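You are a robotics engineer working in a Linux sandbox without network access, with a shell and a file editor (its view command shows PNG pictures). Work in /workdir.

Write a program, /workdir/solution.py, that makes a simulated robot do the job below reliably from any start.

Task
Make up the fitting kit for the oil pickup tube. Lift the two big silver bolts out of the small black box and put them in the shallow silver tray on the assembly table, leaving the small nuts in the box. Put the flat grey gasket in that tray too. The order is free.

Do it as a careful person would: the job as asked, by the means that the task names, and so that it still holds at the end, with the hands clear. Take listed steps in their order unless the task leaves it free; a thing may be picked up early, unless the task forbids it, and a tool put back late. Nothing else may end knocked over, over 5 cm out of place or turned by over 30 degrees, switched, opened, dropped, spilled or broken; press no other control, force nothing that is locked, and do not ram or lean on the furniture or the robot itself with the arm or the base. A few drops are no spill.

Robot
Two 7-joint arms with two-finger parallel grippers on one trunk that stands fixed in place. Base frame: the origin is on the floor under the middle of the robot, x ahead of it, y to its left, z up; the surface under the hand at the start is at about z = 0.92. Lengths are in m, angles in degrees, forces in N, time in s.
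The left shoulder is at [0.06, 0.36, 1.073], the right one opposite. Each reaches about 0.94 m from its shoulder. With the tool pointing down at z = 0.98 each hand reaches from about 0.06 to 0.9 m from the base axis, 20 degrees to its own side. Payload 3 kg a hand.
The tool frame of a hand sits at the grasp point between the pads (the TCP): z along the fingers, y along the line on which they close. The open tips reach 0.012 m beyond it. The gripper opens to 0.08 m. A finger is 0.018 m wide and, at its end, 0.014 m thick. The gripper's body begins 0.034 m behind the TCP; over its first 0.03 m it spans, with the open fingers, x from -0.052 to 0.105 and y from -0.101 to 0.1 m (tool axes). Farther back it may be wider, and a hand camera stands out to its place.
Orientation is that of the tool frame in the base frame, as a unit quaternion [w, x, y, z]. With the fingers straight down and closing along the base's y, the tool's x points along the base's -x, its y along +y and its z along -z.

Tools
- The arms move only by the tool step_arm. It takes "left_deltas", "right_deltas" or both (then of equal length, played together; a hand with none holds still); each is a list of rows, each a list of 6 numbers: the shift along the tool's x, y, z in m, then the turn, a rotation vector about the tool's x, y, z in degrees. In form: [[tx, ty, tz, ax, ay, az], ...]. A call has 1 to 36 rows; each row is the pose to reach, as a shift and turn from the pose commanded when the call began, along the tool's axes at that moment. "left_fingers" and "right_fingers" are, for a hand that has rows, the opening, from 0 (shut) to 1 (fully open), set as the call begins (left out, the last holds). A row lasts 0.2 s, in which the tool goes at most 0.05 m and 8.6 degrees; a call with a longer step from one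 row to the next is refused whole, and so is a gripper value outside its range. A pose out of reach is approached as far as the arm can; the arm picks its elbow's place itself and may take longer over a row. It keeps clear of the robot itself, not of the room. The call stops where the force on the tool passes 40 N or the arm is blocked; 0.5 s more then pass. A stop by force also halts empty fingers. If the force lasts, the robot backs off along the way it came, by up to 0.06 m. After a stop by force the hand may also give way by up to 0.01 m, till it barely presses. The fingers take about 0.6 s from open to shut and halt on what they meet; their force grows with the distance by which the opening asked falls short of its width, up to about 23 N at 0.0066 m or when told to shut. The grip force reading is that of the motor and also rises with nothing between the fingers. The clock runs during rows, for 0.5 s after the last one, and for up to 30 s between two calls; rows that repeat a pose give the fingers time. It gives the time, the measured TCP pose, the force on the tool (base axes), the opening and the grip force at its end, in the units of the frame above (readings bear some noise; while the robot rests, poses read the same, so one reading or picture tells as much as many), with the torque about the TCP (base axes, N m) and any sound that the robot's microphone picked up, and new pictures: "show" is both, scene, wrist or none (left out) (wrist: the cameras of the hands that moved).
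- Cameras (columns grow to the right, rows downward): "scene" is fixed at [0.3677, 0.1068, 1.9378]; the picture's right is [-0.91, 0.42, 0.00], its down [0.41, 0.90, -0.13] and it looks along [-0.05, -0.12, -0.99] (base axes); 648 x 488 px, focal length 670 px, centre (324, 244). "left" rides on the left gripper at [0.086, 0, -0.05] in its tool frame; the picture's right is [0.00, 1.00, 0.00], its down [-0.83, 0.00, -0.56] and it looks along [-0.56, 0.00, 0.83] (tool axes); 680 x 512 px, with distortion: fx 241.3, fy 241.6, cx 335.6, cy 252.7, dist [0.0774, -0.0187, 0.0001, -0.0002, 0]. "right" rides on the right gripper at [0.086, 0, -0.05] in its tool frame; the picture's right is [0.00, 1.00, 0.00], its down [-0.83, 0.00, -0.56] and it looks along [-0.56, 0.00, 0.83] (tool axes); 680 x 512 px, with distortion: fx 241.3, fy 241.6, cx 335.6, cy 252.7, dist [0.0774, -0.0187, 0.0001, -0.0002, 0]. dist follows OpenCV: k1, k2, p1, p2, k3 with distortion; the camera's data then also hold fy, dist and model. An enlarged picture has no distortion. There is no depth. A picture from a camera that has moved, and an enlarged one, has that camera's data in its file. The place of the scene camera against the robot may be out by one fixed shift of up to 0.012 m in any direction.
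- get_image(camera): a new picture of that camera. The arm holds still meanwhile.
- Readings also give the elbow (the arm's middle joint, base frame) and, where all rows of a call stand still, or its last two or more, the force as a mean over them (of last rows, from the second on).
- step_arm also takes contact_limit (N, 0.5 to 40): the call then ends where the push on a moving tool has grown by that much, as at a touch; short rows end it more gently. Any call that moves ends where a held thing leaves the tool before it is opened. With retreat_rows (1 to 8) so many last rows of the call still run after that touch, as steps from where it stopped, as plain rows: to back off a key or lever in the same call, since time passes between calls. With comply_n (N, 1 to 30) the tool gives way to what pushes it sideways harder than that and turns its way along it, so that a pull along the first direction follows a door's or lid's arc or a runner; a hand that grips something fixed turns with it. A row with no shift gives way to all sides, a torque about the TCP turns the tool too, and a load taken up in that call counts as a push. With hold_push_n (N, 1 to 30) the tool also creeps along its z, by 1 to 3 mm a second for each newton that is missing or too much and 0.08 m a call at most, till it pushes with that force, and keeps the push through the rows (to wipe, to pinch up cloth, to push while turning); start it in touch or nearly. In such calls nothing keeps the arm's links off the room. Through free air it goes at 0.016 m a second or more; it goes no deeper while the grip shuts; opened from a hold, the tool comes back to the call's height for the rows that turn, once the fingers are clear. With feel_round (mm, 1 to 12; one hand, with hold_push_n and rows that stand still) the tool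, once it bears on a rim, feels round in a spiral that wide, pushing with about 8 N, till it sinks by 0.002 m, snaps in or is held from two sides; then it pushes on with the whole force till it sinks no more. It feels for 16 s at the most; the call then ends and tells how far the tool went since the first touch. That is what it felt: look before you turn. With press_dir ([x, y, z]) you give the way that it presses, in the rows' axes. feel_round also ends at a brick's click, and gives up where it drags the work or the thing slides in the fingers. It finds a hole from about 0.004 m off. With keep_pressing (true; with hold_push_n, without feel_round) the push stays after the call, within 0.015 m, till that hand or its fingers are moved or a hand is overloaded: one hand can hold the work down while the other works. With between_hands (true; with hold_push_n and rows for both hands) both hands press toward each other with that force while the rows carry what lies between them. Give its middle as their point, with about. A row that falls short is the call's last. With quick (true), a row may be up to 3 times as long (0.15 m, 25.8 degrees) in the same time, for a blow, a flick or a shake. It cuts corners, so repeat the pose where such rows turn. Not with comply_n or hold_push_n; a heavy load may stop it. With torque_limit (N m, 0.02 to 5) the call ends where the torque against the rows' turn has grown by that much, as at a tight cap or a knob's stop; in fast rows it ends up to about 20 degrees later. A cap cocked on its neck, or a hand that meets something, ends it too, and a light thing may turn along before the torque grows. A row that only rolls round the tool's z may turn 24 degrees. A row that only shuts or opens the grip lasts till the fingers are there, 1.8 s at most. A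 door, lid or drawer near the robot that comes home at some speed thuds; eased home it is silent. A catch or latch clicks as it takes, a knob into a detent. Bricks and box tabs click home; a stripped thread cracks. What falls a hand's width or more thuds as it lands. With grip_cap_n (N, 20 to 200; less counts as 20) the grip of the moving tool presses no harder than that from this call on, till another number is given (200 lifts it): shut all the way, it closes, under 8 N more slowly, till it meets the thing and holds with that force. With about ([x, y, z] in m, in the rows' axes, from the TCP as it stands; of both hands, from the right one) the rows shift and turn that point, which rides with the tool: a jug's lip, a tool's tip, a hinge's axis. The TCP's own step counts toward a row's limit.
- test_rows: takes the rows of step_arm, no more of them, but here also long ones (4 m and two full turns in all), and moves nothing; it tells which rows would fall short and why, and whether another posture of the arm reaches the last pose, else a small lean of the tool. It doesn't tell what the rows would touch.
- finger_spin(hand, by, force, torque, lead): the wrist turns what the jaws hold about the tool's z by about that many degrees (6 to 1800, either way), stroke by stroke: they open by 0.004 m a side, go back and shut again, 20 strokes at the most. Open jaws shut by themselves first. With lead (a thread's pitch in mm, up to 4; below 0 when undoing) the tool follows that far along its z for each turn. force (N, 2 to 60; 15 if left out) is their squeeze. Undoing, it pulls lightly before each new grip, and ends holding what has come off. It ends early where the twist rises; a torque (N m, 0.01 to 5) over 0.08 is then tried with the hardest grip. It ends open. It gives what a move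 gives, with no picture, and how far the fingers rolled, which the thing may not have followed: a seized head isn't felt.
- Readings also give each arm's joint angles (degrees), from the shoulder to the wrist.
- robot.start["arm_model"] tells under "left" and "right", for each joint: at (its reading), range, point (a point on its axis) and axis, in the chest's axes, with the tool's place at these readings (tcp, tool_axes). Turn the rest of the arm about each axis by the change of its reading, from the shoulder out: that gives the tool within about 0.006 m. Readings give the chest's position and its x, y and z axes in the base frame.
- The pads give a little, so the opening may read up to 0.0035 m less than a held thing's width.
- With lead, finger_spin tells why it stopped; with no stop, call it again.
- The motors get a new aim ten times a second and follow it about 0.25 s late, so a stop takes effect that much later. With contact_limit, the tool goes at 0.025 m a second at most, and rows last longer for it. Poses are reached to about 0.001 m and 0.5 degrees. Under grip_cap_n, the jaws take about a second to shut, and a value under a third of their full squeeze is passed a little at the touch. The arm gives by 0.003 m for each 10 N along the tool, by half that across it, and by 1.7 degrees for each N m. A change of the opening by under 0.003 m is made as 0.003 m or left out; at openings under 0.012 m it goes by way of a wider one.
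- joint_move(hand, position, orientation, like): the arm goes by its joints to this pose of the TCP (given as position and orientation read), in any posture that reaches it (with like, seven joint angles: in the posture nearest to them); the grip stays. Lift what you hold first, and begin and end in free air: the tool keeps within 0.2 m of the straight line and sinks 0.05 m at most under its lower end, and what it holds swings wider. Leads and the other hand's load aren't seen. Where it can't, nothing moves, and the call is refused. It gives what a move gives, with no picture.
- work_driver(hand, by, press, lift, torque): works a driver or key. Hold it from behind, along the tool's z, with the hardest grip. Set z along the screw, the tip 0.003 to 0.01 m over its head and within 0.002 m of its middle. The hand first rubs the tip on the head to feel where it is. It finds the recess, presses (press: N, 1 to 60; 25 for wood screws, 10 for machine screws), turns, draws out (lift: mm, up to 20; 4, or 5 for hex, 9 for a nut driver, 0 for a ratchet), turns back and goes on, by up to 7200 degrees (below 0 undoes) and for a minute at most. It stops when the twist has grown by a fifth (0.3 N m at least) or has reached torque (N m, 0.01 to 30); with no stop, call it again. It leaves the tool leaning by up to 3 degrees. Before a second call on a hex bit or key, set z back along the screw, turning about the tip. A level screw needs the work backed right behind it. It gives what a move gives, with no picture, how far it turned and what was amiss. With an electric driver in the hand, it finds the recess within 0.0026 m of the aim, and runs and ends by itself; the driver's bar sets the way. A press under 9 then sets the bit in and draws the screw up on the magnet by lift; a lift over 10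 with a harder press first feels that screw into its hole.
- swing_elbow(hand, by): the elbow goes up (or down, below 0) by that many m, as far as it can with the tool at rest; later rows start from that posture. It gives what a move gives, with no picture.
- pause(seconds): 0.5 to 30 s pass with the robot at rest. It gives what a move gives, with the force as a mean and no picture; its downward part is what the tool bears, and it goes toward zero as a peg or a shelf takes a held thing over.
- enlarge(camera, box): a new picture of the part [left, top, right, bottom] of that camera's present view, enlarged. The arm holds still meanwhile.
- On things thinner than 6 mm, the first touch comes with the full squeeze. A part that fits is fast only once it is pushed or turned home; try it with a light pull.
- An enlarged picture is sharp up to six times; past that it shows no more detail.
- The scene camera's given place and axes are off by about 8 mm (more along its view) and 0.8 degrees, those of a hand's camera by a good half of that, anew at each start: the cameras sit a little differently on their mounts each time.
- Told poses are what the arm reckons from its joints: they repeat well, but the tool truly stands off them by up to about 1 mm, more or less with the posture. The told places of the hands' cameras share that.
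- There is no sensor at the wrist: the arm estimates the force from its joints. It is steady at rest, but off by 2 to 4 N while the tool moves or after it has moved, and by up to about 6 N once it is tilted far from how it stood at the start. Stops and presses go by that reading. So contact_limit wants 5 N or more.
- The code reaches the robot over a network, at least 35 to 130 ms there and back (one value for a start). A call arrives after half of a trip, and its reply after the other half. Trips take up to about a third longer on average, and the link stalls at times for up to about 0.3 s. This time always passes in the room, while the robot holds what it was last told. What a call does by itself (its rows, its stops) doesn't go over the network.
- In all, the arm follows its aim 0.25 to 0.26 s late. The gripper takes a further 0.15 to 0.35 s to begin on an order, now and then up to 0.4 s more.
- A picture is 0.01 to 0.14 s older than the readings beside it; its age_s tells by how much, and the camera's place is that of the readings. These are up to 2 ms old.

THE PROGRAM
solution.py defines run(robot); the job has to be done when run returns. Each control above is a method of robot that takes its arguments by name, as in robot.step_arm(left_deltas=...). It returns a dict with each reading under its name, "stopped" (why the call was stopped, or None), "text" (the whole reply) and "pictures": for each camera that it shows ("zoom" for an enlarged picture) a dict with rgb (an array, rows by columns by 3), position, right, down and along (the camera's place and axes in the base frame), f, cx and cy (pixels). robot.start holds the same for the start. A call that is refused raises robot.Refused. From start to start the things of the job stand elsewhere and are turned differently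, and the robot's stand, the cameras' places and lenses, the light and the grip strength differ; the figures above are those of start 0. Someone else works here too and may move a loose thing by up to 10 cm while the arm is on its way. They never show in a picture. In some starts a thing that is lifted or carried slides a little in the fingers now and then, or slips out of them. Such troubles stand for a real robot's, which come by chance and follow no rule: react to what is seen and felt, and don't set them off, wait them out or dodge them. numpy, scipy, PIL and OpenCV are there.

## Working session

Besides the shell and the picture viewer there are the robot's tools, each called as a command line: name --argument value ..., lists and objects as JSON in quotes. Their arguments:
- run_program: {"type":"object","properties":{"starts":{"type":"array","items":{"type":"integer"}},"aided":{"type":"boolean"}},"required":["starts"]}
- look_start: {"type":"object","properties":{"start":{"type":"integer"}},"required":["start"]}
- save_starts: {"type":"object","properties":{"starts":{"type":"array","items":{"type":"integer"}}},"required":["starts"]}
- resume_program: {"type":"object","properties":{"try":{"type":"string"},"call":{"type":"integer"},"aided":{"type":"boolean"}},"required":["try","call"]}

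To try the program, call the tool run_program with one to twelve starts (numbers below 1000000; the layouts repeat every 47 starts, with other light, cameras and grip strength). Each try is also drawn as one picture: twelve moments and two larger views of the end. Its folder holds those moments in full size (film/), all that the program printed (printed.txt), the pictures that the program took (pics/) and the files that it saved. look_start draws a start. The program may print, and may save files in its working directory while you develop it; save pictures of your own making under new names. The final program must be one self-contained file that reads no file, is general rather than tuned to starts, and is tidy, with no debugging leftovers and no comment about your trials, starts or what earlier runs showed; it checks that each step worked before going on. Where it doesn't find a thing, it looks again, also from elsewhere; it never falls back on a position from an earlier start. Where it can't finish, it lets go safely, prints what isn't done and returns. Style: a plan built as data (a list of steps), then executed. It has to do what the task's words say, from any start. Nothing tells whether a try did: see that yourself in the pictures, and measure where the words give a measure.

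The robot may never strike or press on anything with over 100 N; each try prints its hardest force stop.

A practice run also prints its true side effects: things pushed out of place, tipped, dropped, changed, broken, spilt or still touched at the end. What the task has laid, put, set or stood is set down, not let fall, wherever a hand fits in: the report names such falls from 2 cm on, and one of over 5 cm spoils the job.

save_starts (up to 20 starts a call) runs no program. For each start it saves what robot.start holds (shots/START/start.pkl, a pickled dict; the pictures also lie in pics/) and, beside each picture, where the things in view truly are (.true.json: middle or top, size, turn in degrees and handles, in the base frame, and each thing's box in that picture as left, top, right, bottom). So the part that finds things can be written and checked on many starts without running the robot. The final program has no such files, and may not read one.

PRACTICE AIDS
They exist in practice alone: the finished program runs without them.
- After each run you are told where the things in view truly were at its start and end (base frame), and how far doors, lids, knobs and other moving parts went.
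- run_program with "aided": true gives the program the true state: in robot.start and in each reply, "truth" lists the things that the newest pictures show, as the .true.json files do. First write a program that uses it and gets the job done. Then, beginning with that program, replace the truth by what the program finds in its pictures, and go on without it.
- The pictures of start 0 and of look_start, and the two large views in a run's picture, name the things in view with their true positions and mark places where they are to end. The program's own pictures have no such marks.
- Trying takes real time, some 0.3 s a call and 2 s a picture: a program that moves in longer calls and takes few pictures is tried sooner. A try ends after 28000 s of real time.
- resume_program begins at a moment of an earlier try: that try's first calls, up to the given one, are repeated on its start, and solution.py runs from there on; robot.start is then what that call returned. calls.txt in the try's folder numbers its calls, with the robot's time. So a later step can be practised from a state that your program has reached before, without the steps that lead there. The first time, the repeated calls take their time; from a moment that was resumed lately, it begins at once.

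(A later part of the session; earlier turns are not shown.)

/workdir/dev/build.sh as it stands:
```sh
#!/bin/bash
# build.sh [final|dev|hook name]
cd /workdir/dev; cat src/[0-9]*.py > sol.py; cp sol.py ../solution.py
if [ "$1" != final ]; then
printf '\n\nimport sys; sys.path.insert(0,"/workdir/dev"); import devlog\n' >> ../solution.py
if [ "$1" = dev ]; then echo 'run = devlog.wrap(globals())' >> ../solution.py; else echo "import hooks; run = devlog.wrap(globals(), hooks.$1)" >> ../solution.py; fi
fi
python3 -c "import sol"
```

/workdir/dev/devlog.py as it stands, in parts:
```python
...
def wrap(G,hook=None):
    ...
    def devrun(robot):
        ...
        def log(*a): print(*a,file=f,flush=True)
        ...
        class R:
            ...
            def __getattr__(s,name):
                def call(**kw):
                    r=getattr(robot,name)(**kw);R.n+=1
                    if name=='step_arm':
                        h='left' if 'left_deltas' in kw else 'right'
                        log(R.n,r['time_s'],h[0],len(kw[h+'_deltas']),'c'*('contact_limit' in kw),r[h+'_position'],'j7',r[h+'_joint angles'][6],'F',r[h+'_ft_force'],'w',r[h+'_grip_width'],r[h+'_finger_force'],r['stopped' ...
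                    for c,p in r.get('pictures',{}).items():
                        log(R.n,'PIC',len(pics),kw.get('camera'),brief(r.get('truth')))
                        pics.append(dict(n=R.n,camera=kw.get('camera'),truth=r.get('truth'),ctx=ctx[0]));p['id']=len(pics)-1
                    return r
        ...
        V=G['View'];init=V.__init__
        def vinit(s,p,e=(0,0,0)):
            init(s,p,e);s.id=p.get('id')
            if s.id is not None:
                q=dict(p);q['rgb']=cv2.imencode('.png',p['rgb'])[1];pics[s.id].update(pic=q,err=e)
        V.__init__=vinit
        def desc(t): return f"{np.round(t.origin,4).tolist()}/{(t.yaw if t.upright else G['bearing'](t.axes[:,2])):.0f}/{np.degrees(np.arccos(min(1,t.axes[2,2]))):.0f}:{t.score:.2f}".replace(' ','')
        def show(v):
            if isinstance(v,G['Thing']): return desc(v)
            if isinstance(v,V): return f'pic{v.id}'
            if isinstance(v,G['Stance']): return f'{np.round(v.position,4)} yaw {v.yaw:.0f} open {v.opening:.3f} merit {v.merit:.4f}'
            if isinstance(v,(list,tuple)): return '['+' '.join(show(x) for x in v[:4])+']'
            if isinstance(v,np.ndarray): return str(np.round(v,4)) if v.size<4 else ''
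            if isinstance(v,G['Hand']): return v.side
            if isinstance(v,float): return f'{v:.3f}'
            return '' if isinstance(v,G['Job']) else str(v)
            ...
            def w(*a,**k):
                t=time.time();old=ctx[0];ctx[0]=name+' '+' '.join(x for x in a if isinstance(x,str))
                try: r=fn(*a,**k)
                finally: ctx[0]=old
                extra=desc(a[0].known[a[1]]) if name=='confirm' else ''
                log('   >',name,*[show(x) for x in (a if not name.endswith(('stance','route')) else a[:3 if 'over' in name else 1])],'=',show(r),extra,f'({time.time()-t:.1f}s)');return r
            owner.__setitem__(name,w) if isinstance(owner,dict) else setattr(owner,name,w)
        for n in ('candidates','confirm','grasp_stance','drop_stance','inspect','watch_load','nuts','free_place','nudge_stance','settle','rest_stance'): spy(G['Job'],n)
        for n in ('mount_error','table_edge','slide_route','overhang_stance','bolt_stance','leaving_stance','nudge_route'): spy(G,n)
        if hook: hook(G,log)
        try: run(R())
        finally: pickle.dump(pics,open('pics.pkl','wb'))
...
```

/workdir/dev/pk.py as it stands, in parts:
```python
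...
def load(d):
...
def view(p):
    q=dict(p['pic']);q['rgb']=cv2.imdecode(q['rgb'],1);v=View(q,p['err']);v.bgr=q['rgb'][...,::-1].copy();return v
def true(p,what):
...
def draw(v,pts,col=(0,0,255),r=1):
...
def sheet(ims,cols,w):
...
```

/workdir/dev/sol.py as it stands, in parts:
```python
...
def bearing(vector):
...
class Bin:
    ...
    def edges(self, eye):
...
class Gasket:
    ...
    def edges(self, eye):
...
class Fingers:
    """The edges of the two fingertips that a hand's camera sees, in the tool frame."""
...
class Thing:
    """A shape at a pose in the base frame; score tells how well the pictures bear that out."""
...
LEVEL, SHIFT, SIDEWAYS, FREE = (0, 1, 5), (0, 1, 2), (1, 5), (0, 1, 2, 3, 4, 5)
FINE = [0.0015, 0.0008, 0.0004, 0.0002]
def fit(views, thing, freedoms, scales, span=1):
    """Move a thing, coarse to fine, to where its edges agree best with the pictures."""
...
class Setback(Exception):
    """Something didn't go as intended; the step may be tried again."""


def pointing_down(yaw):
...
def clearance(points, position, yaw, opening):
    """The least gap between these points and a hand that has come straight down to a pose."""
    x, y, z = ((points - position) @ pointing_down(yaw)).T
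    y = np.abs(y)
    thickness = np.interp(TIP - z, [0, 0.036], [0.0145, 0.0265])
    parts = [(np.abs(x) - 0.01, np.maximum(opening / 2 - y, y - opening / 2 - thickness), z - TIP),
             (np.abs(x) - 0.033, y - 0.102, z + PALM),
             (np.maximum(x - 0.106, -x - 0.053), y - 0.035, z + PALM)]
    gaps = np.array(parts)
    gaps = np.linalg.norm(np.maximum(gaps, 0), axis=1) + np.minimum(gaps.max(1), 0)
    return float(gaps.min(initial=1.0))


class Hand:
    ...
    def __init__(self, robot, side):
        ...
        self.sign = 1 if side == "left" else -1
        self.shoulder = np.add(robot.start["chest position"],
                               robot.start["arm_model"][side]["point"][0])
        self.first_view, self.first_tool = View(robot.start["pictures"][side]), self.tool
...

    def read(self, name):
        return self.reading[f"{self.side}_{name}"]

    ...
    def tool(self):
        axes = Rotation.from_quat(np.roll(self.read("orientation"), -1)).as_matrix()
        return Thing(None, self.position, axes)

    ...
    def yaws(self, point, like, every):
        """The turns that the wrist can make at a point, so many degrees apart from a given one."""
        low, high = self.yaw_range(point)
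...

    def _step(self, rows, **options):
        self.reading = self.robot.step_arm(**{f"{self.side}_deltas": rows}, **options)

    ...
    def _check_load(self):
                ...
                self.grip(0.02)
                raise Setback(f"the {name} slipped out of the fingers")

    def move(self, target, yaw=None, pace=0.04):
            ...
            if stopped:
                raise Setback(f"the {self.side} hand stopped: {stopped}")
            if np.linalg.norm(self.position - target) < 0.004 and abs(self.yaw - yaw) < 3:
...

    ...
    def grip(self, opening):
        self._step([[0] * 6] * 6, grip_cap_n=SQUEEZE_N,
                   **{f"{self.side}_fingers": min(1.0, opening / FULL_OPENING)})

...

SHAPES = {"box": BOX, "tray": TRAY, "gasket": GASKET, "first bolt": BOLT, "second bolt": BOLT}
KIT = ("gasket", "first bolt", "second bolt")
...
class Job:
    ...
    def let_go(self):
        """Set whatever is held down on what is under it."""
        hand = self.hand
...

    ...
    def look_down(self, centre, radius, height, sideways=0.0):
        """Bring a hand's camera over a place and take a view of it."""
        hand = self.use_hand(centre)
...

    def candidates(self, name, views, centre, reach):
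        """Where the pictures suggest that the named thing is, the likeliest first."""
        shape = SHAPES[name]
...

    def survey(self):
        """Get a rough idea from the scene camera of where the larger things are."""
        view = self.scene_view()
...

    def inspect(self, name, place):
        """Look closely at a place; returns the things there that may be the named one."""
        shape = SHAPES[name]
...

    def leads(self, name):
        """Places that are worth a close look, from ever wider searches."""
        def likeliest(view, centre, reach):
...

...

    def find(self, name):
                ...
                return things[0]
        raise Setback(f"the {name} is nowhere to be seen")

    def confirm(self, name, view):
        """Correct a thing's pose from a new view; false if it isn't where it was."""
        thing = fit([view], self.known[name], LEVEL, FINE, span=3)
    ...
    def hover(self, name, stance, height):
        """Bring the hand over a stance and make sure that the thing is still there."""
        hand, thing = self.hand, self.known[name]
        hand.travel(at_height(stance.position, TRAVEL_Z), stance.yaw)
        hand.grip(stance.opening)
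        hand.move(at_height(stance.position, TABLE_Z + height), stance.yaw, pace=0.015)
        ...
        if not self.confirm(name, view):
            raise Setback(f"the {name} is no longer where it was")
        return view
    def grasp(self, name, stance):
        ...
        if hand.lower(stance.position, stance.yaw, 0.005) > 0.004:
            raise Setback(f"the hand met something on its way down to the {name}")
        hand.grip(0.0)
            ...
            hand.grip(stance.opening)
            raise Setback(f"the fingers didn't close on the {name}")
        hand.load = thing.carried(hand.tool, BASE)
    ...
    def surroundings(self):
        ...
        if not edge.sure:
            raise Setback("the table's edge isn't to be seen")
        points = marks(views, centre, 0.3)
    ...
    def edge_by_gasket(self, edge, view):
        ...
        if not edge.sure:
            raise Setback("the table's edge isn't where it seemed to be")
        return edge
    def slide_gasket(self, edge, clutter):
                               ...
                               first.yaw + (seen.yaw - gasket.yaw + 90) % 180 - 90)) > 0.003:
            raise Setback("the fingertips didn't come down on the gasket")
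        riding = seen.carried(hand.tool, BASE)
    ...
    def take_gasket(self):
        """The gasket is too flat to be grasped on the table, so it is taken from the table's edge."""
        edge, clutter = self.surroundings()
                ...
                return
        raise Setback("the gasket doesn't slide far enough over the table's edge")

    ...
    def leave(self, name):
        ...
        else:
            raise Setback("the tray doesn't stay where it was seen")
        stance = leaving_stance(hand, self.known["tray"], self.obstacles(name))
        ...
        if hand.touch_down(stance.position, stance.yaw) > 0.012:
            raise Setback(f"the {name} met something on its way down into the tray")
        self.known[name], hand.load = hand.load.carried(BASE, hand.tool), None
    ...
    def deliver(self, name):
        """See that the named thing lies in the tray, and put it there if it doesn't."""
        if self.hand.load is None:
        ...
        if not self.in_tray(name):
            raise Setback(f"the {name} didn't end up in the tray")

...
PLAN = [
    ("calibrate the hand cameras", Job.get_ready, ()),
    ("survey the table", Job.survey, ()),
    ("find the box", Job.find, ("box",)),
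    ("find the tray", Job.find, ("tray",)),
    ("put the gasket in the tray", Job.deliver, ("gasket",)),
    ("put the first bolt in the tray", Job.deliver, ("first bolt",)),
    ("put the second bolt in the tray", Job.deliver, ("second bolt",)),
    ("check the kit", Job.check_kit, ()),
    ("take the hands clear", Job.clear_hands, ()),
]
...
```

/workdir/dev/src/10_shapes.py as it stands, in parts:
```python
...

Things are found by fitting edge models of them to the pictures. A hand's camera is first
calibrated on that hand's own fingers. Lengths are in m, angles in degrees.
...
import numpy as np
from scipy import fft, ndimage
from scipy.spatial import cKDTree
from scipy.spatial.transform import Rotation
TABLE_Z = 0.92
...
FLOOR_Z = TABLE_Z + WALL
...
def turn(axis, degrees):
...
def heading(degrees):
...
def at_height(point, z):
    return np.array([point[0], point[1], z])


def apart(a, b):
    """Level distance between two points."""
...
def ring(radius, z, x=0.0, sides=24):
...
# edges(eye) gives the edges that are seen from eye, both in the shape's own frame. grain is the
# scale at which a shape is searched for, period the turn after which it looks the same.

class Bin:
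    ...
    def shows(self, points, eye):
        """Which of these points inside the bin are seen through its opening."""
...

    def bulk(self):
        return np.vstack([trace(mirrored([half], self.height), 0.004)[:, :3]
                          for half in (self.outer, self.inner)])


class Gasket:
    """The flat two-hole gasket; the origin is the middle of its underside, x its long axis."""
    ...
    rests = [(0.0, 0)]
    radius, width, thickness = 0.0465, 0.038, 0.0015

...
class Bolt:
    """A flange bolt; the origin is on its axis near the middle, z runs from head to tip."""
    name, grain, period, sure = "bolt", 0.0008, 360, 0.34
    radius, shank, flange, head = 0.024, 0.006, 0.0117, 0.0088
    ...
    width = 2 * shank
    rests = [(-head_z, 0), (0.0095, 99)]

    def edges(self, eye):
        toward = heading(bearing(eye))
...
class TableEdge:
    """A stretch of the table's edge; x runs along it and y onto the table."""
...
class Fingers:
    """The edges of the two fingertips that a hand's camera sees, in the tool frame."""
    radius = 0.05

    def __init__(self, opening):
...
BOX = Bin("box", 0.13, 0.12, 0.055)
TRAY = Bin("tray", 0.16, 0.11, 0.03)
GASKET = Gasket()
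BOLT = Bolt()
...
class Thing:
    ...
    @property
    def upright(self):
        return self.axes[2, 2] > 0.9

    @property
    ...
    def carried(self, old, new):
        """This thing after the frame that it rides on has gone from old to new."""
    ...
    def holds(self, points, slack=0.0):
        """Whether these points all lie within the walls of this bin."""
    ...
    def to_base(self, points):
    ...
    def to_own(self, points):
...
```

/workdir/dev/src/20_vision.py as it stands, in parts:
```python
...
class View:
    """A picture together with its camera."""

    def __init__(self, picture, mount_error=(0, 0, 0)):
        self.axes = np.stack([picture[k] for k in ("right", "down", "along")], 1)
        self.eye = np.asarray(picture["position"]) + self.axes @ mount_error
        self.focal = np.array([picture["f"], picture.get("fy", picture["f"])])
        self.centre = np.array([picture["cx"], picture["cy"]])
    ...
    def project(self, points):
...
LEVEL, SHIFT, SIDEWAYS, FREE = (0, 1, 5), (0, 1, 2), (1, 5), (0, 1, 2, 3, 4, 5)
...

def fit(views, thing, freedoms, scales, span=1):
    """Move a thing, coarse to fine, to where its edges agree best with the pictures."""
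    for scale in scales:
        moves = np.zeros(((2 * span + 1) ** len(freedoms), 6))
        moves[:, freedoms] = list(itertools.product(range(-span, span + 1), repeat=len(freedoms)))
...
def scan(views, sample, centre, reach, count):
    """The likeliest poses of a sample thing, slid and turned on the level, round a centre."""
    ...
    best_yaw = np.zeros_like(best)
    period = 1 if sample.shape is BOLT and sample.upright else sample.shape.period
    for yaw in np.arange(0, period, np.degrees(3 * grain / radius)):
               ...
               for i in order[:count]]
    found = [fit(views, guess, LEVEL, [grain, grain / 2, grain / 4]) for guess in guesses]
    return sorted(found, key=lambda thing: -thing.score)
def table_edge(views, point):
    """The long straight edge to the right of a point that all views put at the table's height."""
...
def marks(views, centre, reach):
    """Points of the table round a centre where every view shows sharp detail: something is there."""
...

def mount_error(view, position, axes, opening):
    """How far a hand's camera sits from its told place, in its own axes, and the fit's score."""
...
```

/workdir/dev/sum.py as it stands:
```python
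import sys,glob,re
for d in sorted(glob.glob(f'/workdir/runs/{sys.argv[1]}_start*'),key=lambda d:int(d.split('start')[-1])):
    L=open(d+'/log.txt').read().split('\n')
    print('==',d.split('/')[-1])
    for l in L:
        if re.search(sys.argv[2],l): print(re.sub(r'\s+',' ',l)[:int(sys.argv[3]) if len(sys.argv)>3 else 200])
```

```bash
cd /workdir/dev && cat > t1.py <<'E'
from pk import *
import re
for d in sorted(glob.glob('/workdir/runs/01[45]_start*')):
    o=[]
    for l in open(d+'/log.txt'):
        m=re.search(r'^\d+ [\d.]+ [lr] \d+ c? (\[.*?\]).* w ([\d.]+) ([\d.]+)',l)
        if m: pos=np.array(eval(m[1]));w=float(m[2]);f=float(m[3])
        elif ' PIC ' in l and o is not None and 'pos' in dir() and f>8 and .008<w<.013:
            for c,t in re.findall(r'B(\[.*?\])/-?\d+/(\d+)',l):
                e=np.array(eval(c))-pos
                if np.linalg.norm(e)<.03: o.append(f'{np.round(e*1000).astype(int)} t{t} w{w*1000:.1f}')
    print(d[14:],*o,sep=' | ')
P=load('015_start27');v=view(P[10]);t=true(P[10],'tray');f=fit([v],t,LEVEL,FINE,span=3);print(f.origin,f.score,[fit([v],t,LEVEL,[s]).score for s in FINE]);draw(v,t.edges(v.eye)[0],(0,255,0))
P=load('016_start12');w=view([p for p in P if 'pic' in p][-1]);print(v.size)
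f=sorted(glob.glob('/workdir/runs/016_start12/pics/*right.png'))[-1]
P=load('015_start8');u=view(P[1]);
sheet([v.bgr,cv2.imread(f),u.bgr,cv2.imread(sorted(glob.glob('/workdir/runs/016_start12/film/*'))[-1])],2,750)
E
python3 t1.py; python3 sum.py 015 mount_error 120 | grep -v == | sed 's/.*= //' | tr '\n' ' '
```

```text
014_start25 | [  0   0 -19] t0 w11.3 | [  1   0 -18] t0 w11.3
014_start28 | [  1   0 -18] t0 w11.2 | [  0   1 -18] t1 w10.9
014_start35 | [ -1   0 -18] t1 w11.3 | [ -1  -1 -18] t0 w11.3
014_start5 | [  1  -1 -18] t1 w11.3 | [  0  -1 -17] t0 w11.5
015_start1 | [ -1   1 -18] t0 w11.3 | [ -1   0 -18] t0 w11.3
015_start12 | [  1   1 -18] t0 w11.5 | [  0   1 -17] t0 w11.2
015_start19 | [  1  -1 -17] t1 w11.3 | [  1   0 -18] t1 w10.8
015_start27 | [  1   1 -17] t1 w11.4 | [  1   2 -18] t0 w11.4 | [  1   1 -18] t0 w11.4 | [  2   2 -17] t0 w11.4 | [  1   1 -17] t0 w11.4 | [  1   1 -17] t0 w11.4 | [  1   1 -18] t1 w10.7 | [  1   1 -18] t0 w10.7 | [  2   2 -19] t1 w11.3
015_start28 | [  1   0 -18] t0 w11.4 | [  0   0 -18] t0 w11.5
015_start31 | [  0   1 -18] t0 w10.9 | [  0   0 -18] t0 w11.2
015_start8 | [ -1   0 -19] t0 w11.4 | [  0  -1 -18] t0 w11.7
015_start9 | [ -1  -1 -18] t0 w11.5 | [ -1   0 -18] t0 w11.3
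[ 0.461  -0.2263  0.92  ] 0.25311021066786715 [np.float64(0.31650824886312867), np.float64(0.3082261828197801), np.float64(0.23925907839730784), np.float64(0.23925907839730864)]
[680 513]
[[0.0013 0.0055 0.0072] 0.574] (2.4s) [[0.0002 0.0001 0.0039] 0.635] (2.0s) [[ 0.0024 0.0001 -0.0009] 0.658] (2.2s) [[-0.004 0.0003 -0.0047] 0.368] (1.2s) [[0.0009 0.0026 0.005 ] 0.446] (1.4s) [[-0.0004 -0.0026 0.0055] 0.570] (2.0s) [[ 0.0056 -0.0013 -0.0034] 0.626] (7.7s) [[-0.0026 -0.0002 0.003 ] 0.651] (3.5s) [[-0.0008 -0.0021 0.0001] 0.626] (1.6s) [[-0.0021 0.0033 -0.0045] 0.706] (2.4s) [[ 0.0049 0.0036 -0.0037] 0.605] (5.5s) [[0.0013 0.0003 0.0043] 0.616] (3.4s) [[-0.0015 -0.0005 0.0058] 0.470] (1.8s) [[-0.0034 -0.0012 -0.0013] 0.505] (1.3s) [[-0. -0.0038 0.0026] 0.573] (3.3s) [[-0.0026 -0.0005 -0.0001] 0.643] (2.3s) [[-0.0039 0.0024 0.0003] 0.643] (1.3s) 
```

View /workdir/dev/m.png

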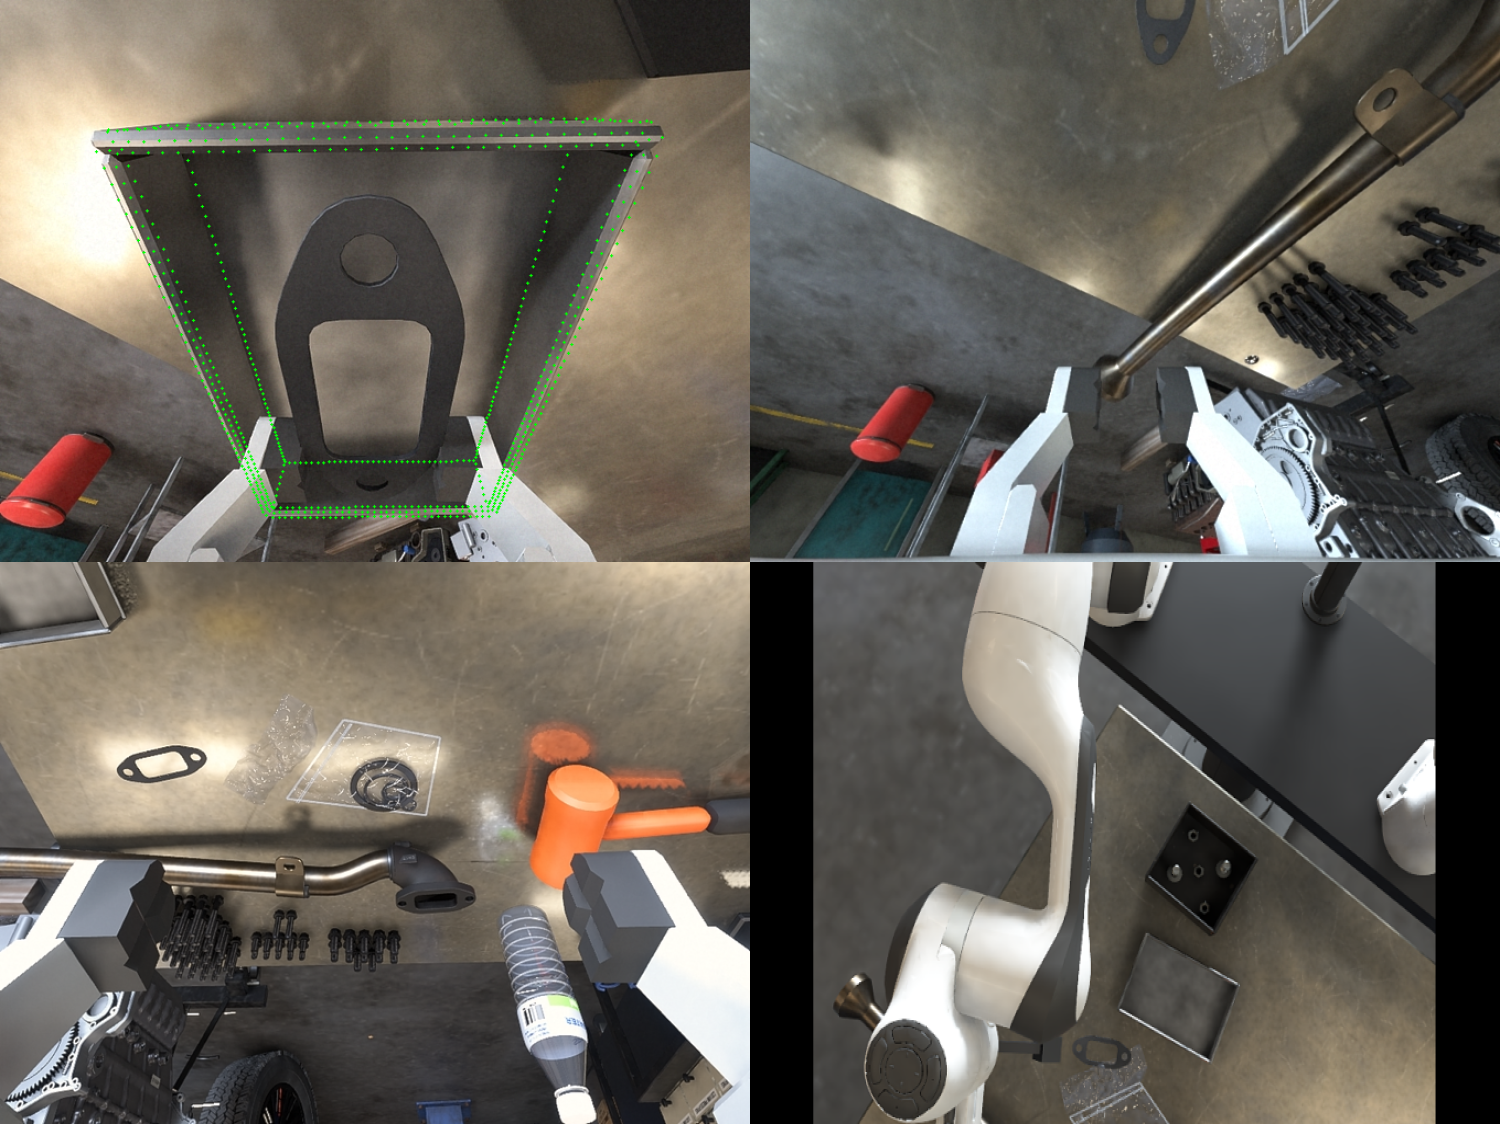

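```bash
cd /workdir/dev && cat > t1.py <<'E'
from pk import *
import re
ims=[]
for d,i in (('015_start8',1),('015_start8',2),('015_start27',0),('015_start28',0)):
    P=load(d);v=view(P[i]);L=open(f'/workdir/runs/{d}/log.txt').read()
    m=re.search(rf'mount_error pic{i} \[(.*?)\]',L);pos=np.array(m[1].split(),float)
    yaw=bearing(pos-v.eye) if i==2 else 0
    if i==2:
        v1=view(P[1]);yaw=np.degrees(Rotation.from_matrix(v.axes@v1.axes.T).as_rotvec()[2]);ax=v.axes@v1.axes.T@pointing_down(0)
    else: ax=pointing_down(0)
    f=fit([v],Thing(Fingers(.08),pos,ax),SHIFT,FINE,span=9);print(d,i,(pos-f.origin)@v.axes,f.score,v.size)
    draw(v,f.edges(v.eye)[0],(0,0,255),1);h=v.bgr.shape[0];ims.append(v.bgr[int(h*.42):])
cv2.imwrite('m.png',np.vstack([cv2.resize(i,None,fx=1.6,fy=1.3) for i in ims]))
E
python3 t1.py
```

```text
015_start8 1 [-0.00399742  0.00034779 -0.00460301] 0.37084850515619167 [680 513]
015_start8 2 [0.00097377 0.00269894 0.00509492] 0.4525344015926954 [680 513]
015_start27 0 [0.00131142 0.00032046 0.00432636] 0.643627881188762 [680 513]
015_start28 0 [-0.00340138 -0.00106923 -0.00144782] 0.538492112646698 [680 513]
```

View /workdir/dev/m.png

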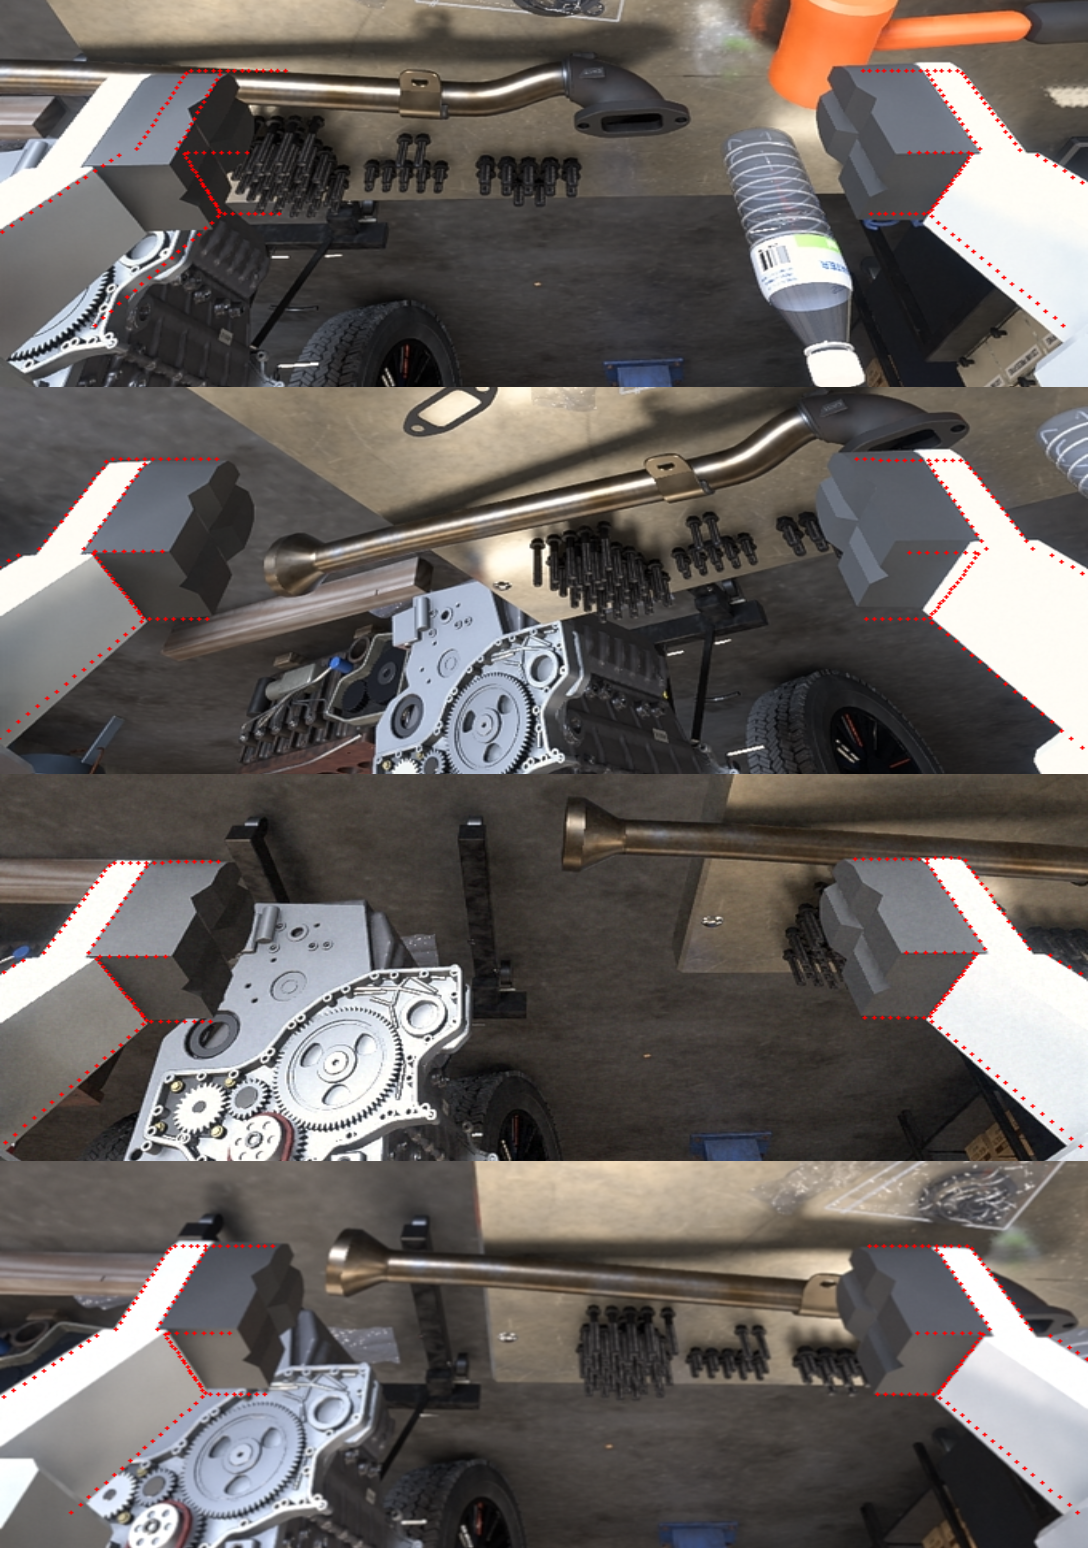

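```bash
cd /workdir/dev && cp -r src src_v1 && python3 - <<'E'
def sub(f,a,b):
    s=open(f).read(); assert s.count(a)>=1,(f,a); open(f,'w').write(s.replace(a,b))
S,V='src/10_shapes.py','src/20_vision.py'
sub(S,'from scipy import fft, ndimage\n','from scipy import fft, ndimage, sparse\nfrom scipy.sparse.csgraph import dijkstra\n')
sub(S,'''# scale at which a shape is searched for, period the turn after which it looks the same.
''','''# scale at which a shape is searched for, period the turn after which it looks the same, and sure
# the score from which a match is believed. rests lists the (height, tilt) at which it lies on
# level ground, and leans some (tilt, spin) at which it may lie against something.
''')
sub(S,'''    radius, width, thickness = 0.0465''','''    leans = [(10, 0), (45, 90), *itertools.product((20, 34), (0, 45, -45))]
    radius, width, thickness = 0.0465''')
sub(S,'"bolt", 0.0008, 360, 0.34','"bolt", 0.0008, 1, 0.34')
sub(S,'''(0.0095, 99)]
''','''(0.0095, 99)]
    leans = [(30, 0), (60, 0), (85, 0), (120, 0)]
''')
sub(S,'''    def upright(self):
        return self.axes[2, 2] > 0.9
''','''    def tilt(self):
        return float(np.degrees(np.arccos(np.clip(self.axes[2, 2], -1, 1))))
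''')
sub(S,'''    def bulk(self):
        return self.to_base(self.shape.bulk())
''','''    def bulk(self):
        return self.to_base(self.shape.bulk())


BASE = Thing(None, np.zeros(3), np.eye(3))
''')
sub(V,'''    """A picture together with its camera."""

    def __init__(self, picture, mount_error=(0, 0, 0)):
        self.axes = np.stack([picture[k] for k in ("right", "down", "along")], 1)
        self.eye = np.asarray(picture["position"]) + self.axes @ mount_error
''','''    """A picture together with its camera; mount is the camera's true pose in its told frame."""

    def __init__(self, picture, mount=BASE):
        axes = np.stack([picture[k] for k in ("right", "down", "along")], 1)
        self.eye, self.axes = picture["position"] + axes @ mount.origin, axes @ mount.axes
''')
sub(V,'period = 1 if sample.shape is BOLT and sample.upright else sample.shape.period','period = sample.shape.period if sample.tilt < 1 else 360')
s=open(V).read()
s=s[:s.index('def mount_error')]+'''def camera_mount(view, fingers):
    """A hand camera's true pose in its told frame, from where its view shows the fingers."""
    told = fingers.carried(Thing(None, view.eye, view.axes), BASE)
    view.eye, view.axes = BASE.origin, BASE.axes
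    rough = [fit([view], replace(told, axes=turn("z", roll) @ told.axes), SHIFT, FINE[:1], span=9)
             for roll in (-1, 0, 1)]
    seen = max((fit([view], guess, (*SHIFT, 5), FINE[1:]) for guess in rough),
               key=lambda thing: thing.score)
    return replace(BASE.carried(seen, told), score=seen.score)


'''
open(V,'w').write(s)
E
cat > src/30_hand.py <<'E'
# ---------------------------------------------------------------- hands
# The fingers always point down, so a hand's pose is an array of x, y, z and yaw.

TIP = 0.0122                  # how far the fingertips reach beyond the TCP
PALM = 0.034                  # how far behind the TCP the gripper's body begins
FULL_OPENING = 0.08
TRAVEL_Z = TABLE_Z + 0.11     # an empty hand clears the work from here up
TOUCH_N = 7
SQUEEZE_N = 20


class Setback(Exception):
    """Something didn't go as intended; the step may be tried again."""


def pointing_down(yaw):
    return np.stack([-heading(yaw), heading(yaw + 90), [0, 0, -1]], 1)


def along(poses, pace):
    """The steps of a way through these poses, none of them longer than pace."""
    legs = []
    for a, b in zip(poses, poses[1:]):
        steps = int(max(np.linalg.norm(b[:3] - a[:3]) / pace, abs(b[3] - a[3]) / 7)) + 1
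        legs.append(np.linspace(a, b, steps + 1)[1:])
    return np.vstack(legs)


def clearance(points, pose, opening):
    """The least gap between these points and a hand that has come straight down to a pose."""
    x, y, z = ((points - pose[:3]) @ pointing_down(pose[3])).T
    y = np.abs(y)
    thickness = np.interp(TIP - z, [0, 0.036], [0.0145, 0.0265])
    parts = [(np.abs(x) - 0.01, np.maximum(opening / 2 - y, y - opening / 2 - thickness), z - TIP),
             (np.abs(x) - 0.033, y - 0.102, z + PALM),
             (np.maximum(x - 0.106, -x - 0.053), y - 0.035, z + PALM)]
    gaps = np.array(parts)
    gaps = np.linalg.norm(np.maximum(gaps, 0), axis=1) + np.minimum(gaps.max(1), 0)
    return float(gaps.min(initial=1.0))


class Hand:
    """One arm and the camera that it carries."""

    def __init__(self, robot, side):
        self.robot, self.side, self.reading = robot, side, robot.start
        self.sign = 1 if side == "left" else -1
        self.shoulder = np.add(robot.start["chest position"],
                               robot.start["arm_model"][side]["point"][0])
        self.first_view, self.first_tool = View(robot.start["pictures"][side]), self.tool
        self.mount = BASE
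        self.load = None          # the held thing, in the tool frame

    def read(self, name):
        return self.reading[f"{self.side}_{name}"]

    @property
    def tool(self):
        axes = Rotation.from_quat(np.roll(self.read("orientation"), -1)).as_matrix()
        return Thing(None, np.array(self.read("position")), axes)

    @property
    def pose(self):
        """The present pose; its yaw counts on past half a turn, as the wrist has made it."""
        tool = self.tool
        rough = bearing(tool.origin - self.shoulder) + self.sign * self.read("joint angles")[6]
        return np.r_[tool.origin, nearest_turn(tool.yaw + 180, rough, 360)]

    @property
    def gripping(self):
        return self.read("finger_force") > 3 and self.read("grip_width") > 0.005

    # ---- reach

    def spare_reach(self, point):
        """How much farther the arm could stretch or fold, whichever is less, at this point."""
        out = apart(point, self.shoulder)
        wrist = np.hypot(out - 0.088, point[2] + 0.207 - self.shoulder[2])
        return min(0.708 - float(wrist), out - 0.25)

    def within_reach(self, pose):
        """The pose, drawn toward the middle of the arm's range as far as the arm needs."""
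        middle = np.r_[self.shoulder[:2] + 0.5 * heading(-30 * self.sign)[:2], pose[2:]]
        return next((p for p in np.linspace(pose, middle, 80)
                     if self.spare_reach(p) > 0.005 and p[0] > 0.25), middle)

    def yaw_range(self, point):
        return bearing(point[:3] - self.shoulder) + np.sort(self.sign * np.array([-195, 105]))

    def yaws(self, point, like, every):
        """The turns that the wrist can make at a point, so many degrees apart from a given one."""
        low, high = self.yaw_range(point)
        return np.arange(low + (like - low) % every, high, every)

    def can_work_at(self, pose):
        low, high = self.yaw_range(pose)
        return low <= pose[3] <= high and self.spare_reach(at_height(pose, TRAVEL_Z)) > -0.005

    # ---- moves

    def _step(self, rows, **options):
        self.reading = self.robot.step_arm(**{f"{self.side}_deltas": rows}, **options)

    def _glide(self, poses, pace, **options):
        """Head through poses in straight lines; returns why the arm stopped on the way, if it did."""
        way = along([self.pose, *poses], pace)
        for first in range(0, len(way), 24):
            part, tool = way[first:first + 24], self.tool
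            turns = Rotation.from_matrix([tool.axes.T @ pointing_down(yaw) for yaw in part[:, 3]])
            self._step(np.c_[tool.to_own(part[:, :3]), turns.as_rotvec(degrees=True)].tolist(),
                       **options)
            stopped = self.reading["stopped"]
            self._check_load()
            if stopped:
                return stopped
        return None

    def _check_load(self):
        if self.load is not None and not self.gripping:
            self.grip(0.0)
            if not self.gripping:
                name, self.load = self.load.shape.name, None
                self.grip(0.02)
                raise Setback(f"the {name} slipped out of the fingers")

    def move(self, *poses, pace=0.04):
        for way in (poses, poses[-1:]):
            stopped = self._glide(way, pace)
            if stopped:
                raise Setback(f"the {self.side} hand stopped: {stopped}")
            miss = self.pose - poses[-1]
            if np.linalg.norm(miss[:3]) < 0.004 and abs(miss[3]) < 3:
                return
        raise Setback(f"the {self.side} hand falls short of {np.round(poses[-1], 3)}")

    def rise(self):
        if self.pose[2] < TRAVEL_Z - 0.01:
            self._glide([at_height(self.pose, TRAVEL_Z)], 0.015)
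        if self.pose[2] < TRAVEL_Z - 0.025:
            raise Setback(f"the {self.side} hand doesn't come up")

    def travel(self, pose):
        self.rise()
        self.move(self.within_reach(pose))

    def park(self):
        pose = np.r_[self.shoulder[:2] + [0.32, 0.14 * self.sign], TABLE_Z + 0.3, 0]
        if apart(self.pose, pose) > 0.01:
            self.travel(pose)

    def feel(self, *poses, pace=0.005):
        """Go gently through poses, but no farther than to a touch."""
        self._glide(poses, pace, contact_limit=TOUCH_N)

    def touch_down(self, pose):
        """Feel for the surface that is expected at a pose; returns how much higher it is."""
        self.feel(*(at_height(pose, pose[2] + gap) for gap in np.linspace(0.006, -0.006, 9)))
        return self.pose[2] - pose[2]

    def drag(self, poses, give):
        """From a touch, bear down so that the arm gives by that much, and go on at that level."""
        self._glide([at_height(self.pose, self.pose[2] - give)], 0.002)
        self.move(*(at_height(pose, self.pose[2]) for pose in poses), pace=0.007)

    def grip(self, opening):
        self._step([[0] * 6] * 6, grip_cap_n=SQUEEZE_N,
                   **{f"{self.side}_fingers": min(1.0, opening / FULL_OPENING)})

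    # ---- camera

    def look(self, centre, radius):
        """An enlarged view of a level disc."""
        rim = self.first_tool.to_base(self.tool.to_own(centre + ring(radius, 0.0)))
        pixels, size = self.first_view.project(rim), self.first_view.size
        low = np.clip(pixels.min(0), 0, size - 40)
        high = np.clip(pixels.max(0), low + 40, size)
        reply = self.robot.enlarge(camera=self.side, box=[int(v) for v in (*low, *high)])
        return View(reply["pictures"]["zoom"], self.mount)

    def calibrate(self):
        """Find the camera's true place on the hand; against a poor background, turn and try again."""
        if self.read("grip_width") < FULL_OPENING - 0.005:
            self.grip(FULL_OPENING)
        self.mount, mounts = BASE, []
        for _ in range(3):
            fingers = replace(self.tool, shape=Fingers(self.read("grip_width")))
            mounts.append(camera_mount(self.look(fingers.origin, 0.065), fingers))
            if mounts[-1].score > Fingers.sure:
                break
            self.move(self.pose - [0, 0, 0, 30 * self.sign])
        self.mount = max(mounts, key=lambda mount: mount.score)


E
python3 - <<'E'
def sub(f,a,b):
    s=open(f).read(); assert s.count(a)>=1,(f,a); open(f,'w').write(s.replace(a,b))
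S='/workdir/dev/src/10_shapes.py'
sub(S,'''    return np.array([point[0], point[1], z])
''','''    return np.array([point[0], point[1], z, *point[3:]])


def nearest_turn(yaw, like, period):
    """The yaw, changed by whole periods so that it comes nearest to another."""
    return yaw + period * np.round((like - yaw) / period)
''')
sub(S,'    radius = 0.05\n','    radius, sure = 0.05, 0.48\n')
E
cat > src/35_stance.py <<'E'
# ---------------------------------------------------------------- choosing where a hand goes

PERCH = 0.003     # how far inside the bevel of the table's edge the gasket's middle is left
BRINK = 0.02      # how far outside it the fingers then come down
RUN_IN = 0.03     # this far from its perch, the gasket and the edge are looked at again


@dataclass
class Stance:
    """A hand, its opening and the poses that it is to take; the higher the merit, the better."""
    hand: Hand
    opening: float
    poses: list
    merit: float

    @property
    def pose(self):
        return self.poses[0]


def best_of(stances, purpose):
    if not stances:
        raise Setback(f"there is no way for a hand to {purpose}")
    return max(stances, key=lambda stance: stance.merit)


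def footprint(load, pose):
    """Where points given in the tool frame are on the level when the hand is at a pose."""
    return (pose[:3] + load @ pointing_down(pose[3]).T)[:, :2]


def cheapest_way(cost, first, tolls):
    """The cells of the cheapest way through a grid that wraps round; tolls price its last cell."""
    cells = np.arange(cost.size).reshape(cost.shape)
    steps = [step for step in itertools.product((-1, 0, 1), repeat=3) if any(step)]
    ends = np.stack([np.roll(cells, step, (0, 1, 2)).ravel() for step in steps], 1)
    prices = cost.ravel()[ends] * np.linalg.norm(steps, axis=1)
    links = sparse.csr_matrix((prices.ravel(), ends.ravel(), np.arange(cost.size + 1) * len(steps)))
    totals, before = dijkstra(links, indices=cells[first], return_predecessors=True)
    totals += tolls.ravel()
    if np.isinf(totals.min()):
        raise Setback("there is no free way to the table's edge")
    way = [int(np.argmin(totals))]
    while before[way[-1]] >= 0:
        way.append(before[way[-1]])
    return np.unravel_index(way[::-1], cost.shape)


def slide_route(gasket, edge, solid, clutter, least_x, toll):
    """Poses that take the gasket round what is in its way, till it juts squarely over the edge."""
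    cell, side = 0.007, 50
    start = edge.to_own(gasket.origin)
    below = max(0, int((start[1] - PERCH) / cell))
    x, y, yaw = np.meshgrid(start[0] + cell * np.arange(-side, side),
                            start[1] + cell * np.arange(-below, side // 2),
                            gasket.yaw + np.arange(0, 180, 15), indexing="ij")
    places = edge.to_base(np.stack([x, y, 0 * x], -1))
    lengthwise = np.stack([np.cos(np.radians(yaw)), np.sin(np.radians(yaw))], -1)

    def gaps(points):
        tree = cKDTree(points[:, :2])
        return np.min([tree.query(places[..., :2] + offset * lengthwise, distance_upper_bound=0.05)[0]
                       - radius for offset, radius in GASKET.discs], 0)

    def lack(gap):
        return np.maximum(1 - gap / 0.025, 0) ** 2

    first, room = (side, below, 0), gaps(solid)
    cost = 1 + 40 * lack(room) + 20 * lack(gaps(clutter)) + 3 * lack(y)
    cost[(room < min(0.004, room[first] - 0.002)) | (places[..., 0] < least_x - cell)] = np.inf
    cost[-1] = cost[:, -1] = np.inf
    square = round((edge.yaw + 90 - gasket.yaw) / 15) % 12
    perches = edge.to_base([[along_edge, PERCH, 0] for along_edge in x[:, 0, 0]])
    tolls = np.full(cost.shape, np.inf)
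    tolls[:, 0, square] = [toll(perch) for perch in perches]
    way = cheapest_way(cost, first, tolls)
    poses = np.c_[places[way], np.degrees(np.unwrap(np.radians(2 * yaw[way]))) / 2]
    last = np.r_[perches[way[0][-1]], nearest_turn(edge.yaw + 90, poses[-1, 3], 180)]
    return np.vstack([poses[0], (poses[1:] + poses[:-1]) / 2, last])


def sliding_stance(hands, route, solid):
    """Fingertips on the gasket, set so that they can follow as much of a route as possible."""
    stances = []
    for (rank, hand), (twist, opening) in itertools.product(enumerate(hands), ((90, 0.03), (0, 0.018))):
        for yaw in hand.yaws(route[0], route[0, 3] + twist, 180):
            poses = list(itertools.takewhile(
                lambda pose: hand.can_work_at(pose) and clearance(solid, pose, opening) > 0.001,
                route + [0, 0, GASKET.thickness + TIP, yaw - route[0, 3]]))
            merit = len(poses) - 0.5 * rank + twist / 300 - abs(yaw - hand.pose[3]) / 2000
            if len(poses) > 1:
                stances.append(Stance(hand, opening, poses, merit))
    return best_of(stances, "slide the gasket")


def juts(gasket, edge):
    """Whether the gasket lies so far and so squarely over the edge that its widest part is free."""
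    skew = abs(gasket.axes[:, 0] @ edge.axes[:, 0])
    return edge.to_own(gasket.origin)[1] + 0.04 * skew < PERCH + 0.006


def overhang_stance(hand, gasket, edge, solid):
    """Open fingers beside the table, on either side of the jutting end of the gasket."""
    outward = gasket.axes[:, 0] * -np.sign(gasket.axes[:, 0] @ edge.axes[:, 1])
    place = gasket.origin + (edge.to_own(gasket.origin)[1] + BRINK) * outward
    opening = GASKET.width + 0.012
    poses = [np.r_[place[:2], TABLE_Z + GASKET.thickness, yaw]
             for yaw in hand.yaws(place, gasket.yaw, 180)]
    return best_of([Stance(hand, opening, [pose], min(clearance(solid, pose, opening), 0.004)
                           + 0.001 * (heading(pose[3]) @ outward)) for pose in poses],
                   "grasp the gasket")


def bolt_stance(hand, bolt, lowest, solid):
    """The grasp on a bolt's shank that keeps the hand clearest of all else; None if none is clear."""
    if bolt.tilt < 20:
        place = bolt.to_base([0, 0, BOLT.tip_z - 0.005])
        yaws = hand.yaws(place, 0, 5)
    else:
        place = at_height(bolt.origin, max(lowest, bolt.origin[2] + 0.004))
        yaws = hand.yaws(place, bearing(bolt.axes[:, 2]), 180)
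    stances = []
    for yaw, play in itertools.product(yaws, (0.004, 0.005, 0.007)):
        pose, opening = np.r_[place, yaw], BOLT.width + 2 * play
        room = min(clearance(solid, pose, opening), 0.008)
        strain = abs(yaw - bearing(place - hand.shoulder))
        if room > -0.001:
            stances.append(Stance(hand, opening, [pose], room + 0.8 * play - 1e-5 * strain))
    return max(stances, key=lambda stance: stance.merit, default=None)


def freeing_stance(hand, thing, solid):
    """Shut fingertips on a thing that leans on something or lies close to it, and their way off."""
    bulk, walls = thing.bulk(), cKDTree(solid[:, :2])
    if thing.shape is GASKET:
        spots = [thing.to_base([x, 0, GASKET.thickness]) for x in np.linspace(-0.036, 0.036, 7)]
        downhill = thing.axes[:, 2]
    else:
        spots, downhill = [thing.origin + [0, 0, BOLT.shank]], np.zeros(3)
    shifts = [length * heading(way) for length in (0.015, 0.03, 0.045) for way in range(0, 360, 30)]
    near = solid[np.linalg.norm(solid - thing.origin, axis=1) < 0.2]
    stances = []
    for spot, shift in itertools.product(spots, shifts):
        gaps = walls.query(thing.origin[:2] + np.linspace(0, shift[:2], 8))[0]
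        if gaps.min() < gaps[0] - 0.001:
            continue
        gain = (min(gaps[-1], 0.06) + min(walls.query((bulk + shift)[:, :2])[0].min(), 0.02)
                + shift @ downhill - 0.3 * np.linalg.norm(shift) - spot[2])
        for yaw in hand.yaws(spot, thing.yaw, 30):
            poses = np.linspace([*spot, yaw], [*spot + shift, yaw], 3) + [0, 0, TIP, 0]
            room = min(0.004, *(clearance(near, pose, 0.0) for pose in poses))
            if room > 0 and all(map(hand.can_work_at, poses)):
                stances.append(Stance(hand, 0.0, poses, gain + 3 * room - 1e-6 * abs(yaw)))
    return best_of(stances, f"draw the {thing.shape.name} clear")


def leaving_stance(hand, tray, solid, source):
    """A place in the tray for the load and the opening fingers, out of the way from the source."""
    load, tree = hand.load.bulk(), cKDTree(solid[:, :2])
    opening, now = hand.read("grip_width") + 0.008, hand.pose[3]
    z = FLOOR_Z + max(load[:, 2].max(), TIP)
    stances = []
    for yaw, u, v in itertools.product(hand.yaws(tray.origin, tray.yaw, 15),
                                       np.linspace(-0.05, 0.05, 11), np.linspace(-0.024, 0.024, 7)):
        place = tray.to_base([u, v, 0])
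        pose = np.r_[(place - pointing_down(yaw) @ hand.load.origin)[:2], z, yaw]
        if hand.can_work_at(pose):
            room = min(clearance(solid, pose, opening), 0.008,
                       tree.query(footprint(load[::3], pose))[0].min() / 2)
            merit = room - 0.03 * np.hypot(u, v) + 0.02 * apart(place, source) - 1e-5 * abs(yaw - now)
            if room > 0.001:
                stances.append(Stance(hand, opening, [pose], merit))
    return best_of(stances, "reach into the tray")


E
sed -i 's/^    radius, width, thickness = 0.0465, 0.038, 0.0015/&\n    discs = [(0, 0.019), (0.018, 0.019), (-0.018, 0.019), (0.035, 0.012), (-0.035, 0.012)]  # cover it/' src/10_shapes.py
cat > src/40_job.py <<'E'
# ---------------------------------------------------------------- the job

SHAPES = {"box": BOX, "tray": TRAY, "gasket": GASKET, "first bolt": BOLT, "second bolt": BOLT}
KIT = ("gasket", "first bolt", "second bolt")
AREA_MIDDLE, AREA_HALF = np.array([0.55, 0.0, TABLE_Z]), np.array([0.35, 0.42])


class Job:
    def __init__(self, robot):
        self.robot = robot
        self.hands = [Hand(robot, "right"), Hand(robot, "left")]      # the one at work comes first
        self.known = {}
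        self.edge = None

    # ---- hands

    @property
    def hand(self):
        return self.hands[0]

    def use(self, hand):
        """Work with this hand, and park the other."""
        self.hands.sort(key=lambda other: other is not hand)
        self.hands[1].park()
        return hand

    def hand_for(self, *points):
        """Work with a hand that reaches these points well."""
        def ease(hand):
            spare = min(hand.spare_reach(at_height(point, TRAVEL_Z)) for point in points)
            return min(spare, 0.04) + 0.005 * (hand is self.hand) + (hand.load is not None)

        return self.use(max(self.hands, key=ease))

    def calibrate(self):
        for hand in self.hands:
            hand.calibrate()

    def park_hands(self):
        for hand in self.hands:
            if hand.load is None:
                hand.park()

    def let_go(self):
        """Set whatever is held down on what is under it."""
        hand = self.hand
        if hand.load is not None:
            hand.touch_down(at_height(hand.pose, TABLE_Z + TIP))
            hand.load = None
            hand.grip(hand.read("grip_width") + 0.008)

    def withdraw(self):
        self.let_go()
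        self.park_hands()

    # ---- finding things

    def bin_at(self, point):
        bins = [thing for thing in self.known.values() if isinstance(thing.shape, Bin)]
        return next((thing for thing in bins if thing.holds(point)), None)

    def ground(self, point):
        return FLOOR_Z if self.bin_at(point) else TABLE_Z

    def obstacles(self, name):
        return np.vstack([thing.bulk() for other, thing in self.known.items() if other != name])

    def in_tray(self, name):
        return self.known["tray"].holds(self.known[name].bulk(), slack=0.003)

    def remember(self, name, thing):
        """Note where a thing is now; what lay in a bin that was moved has gone along with it."""
        old = self.known.get(name)
        if old and isinstance(old.shape, Bin) and apart(old.origin, thing.origin) > 0.005:
            thing = replace(thing, axes=turn("z", nearest_turn(thing.yaw, old.yaw, 180)))
            for part in KIT:
                if part in self.known and old.holds(self.known[part].origin):
                    self.known[part] = self.known[part].carried(old, thing)
        self.known[name] = thing

    def scene_view(self):
        self.park_hands()
        return View(self.robot.get_image(camera="scene")["pictures"]["scene"])

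    def look_down(self, centre, radius, height, sideways=0.0):
        """Bring a hand's camera over a place and take a view of it."""
        hand = self.hand_for(centre)
        yaw = bearing(centre - hand.shoulder)
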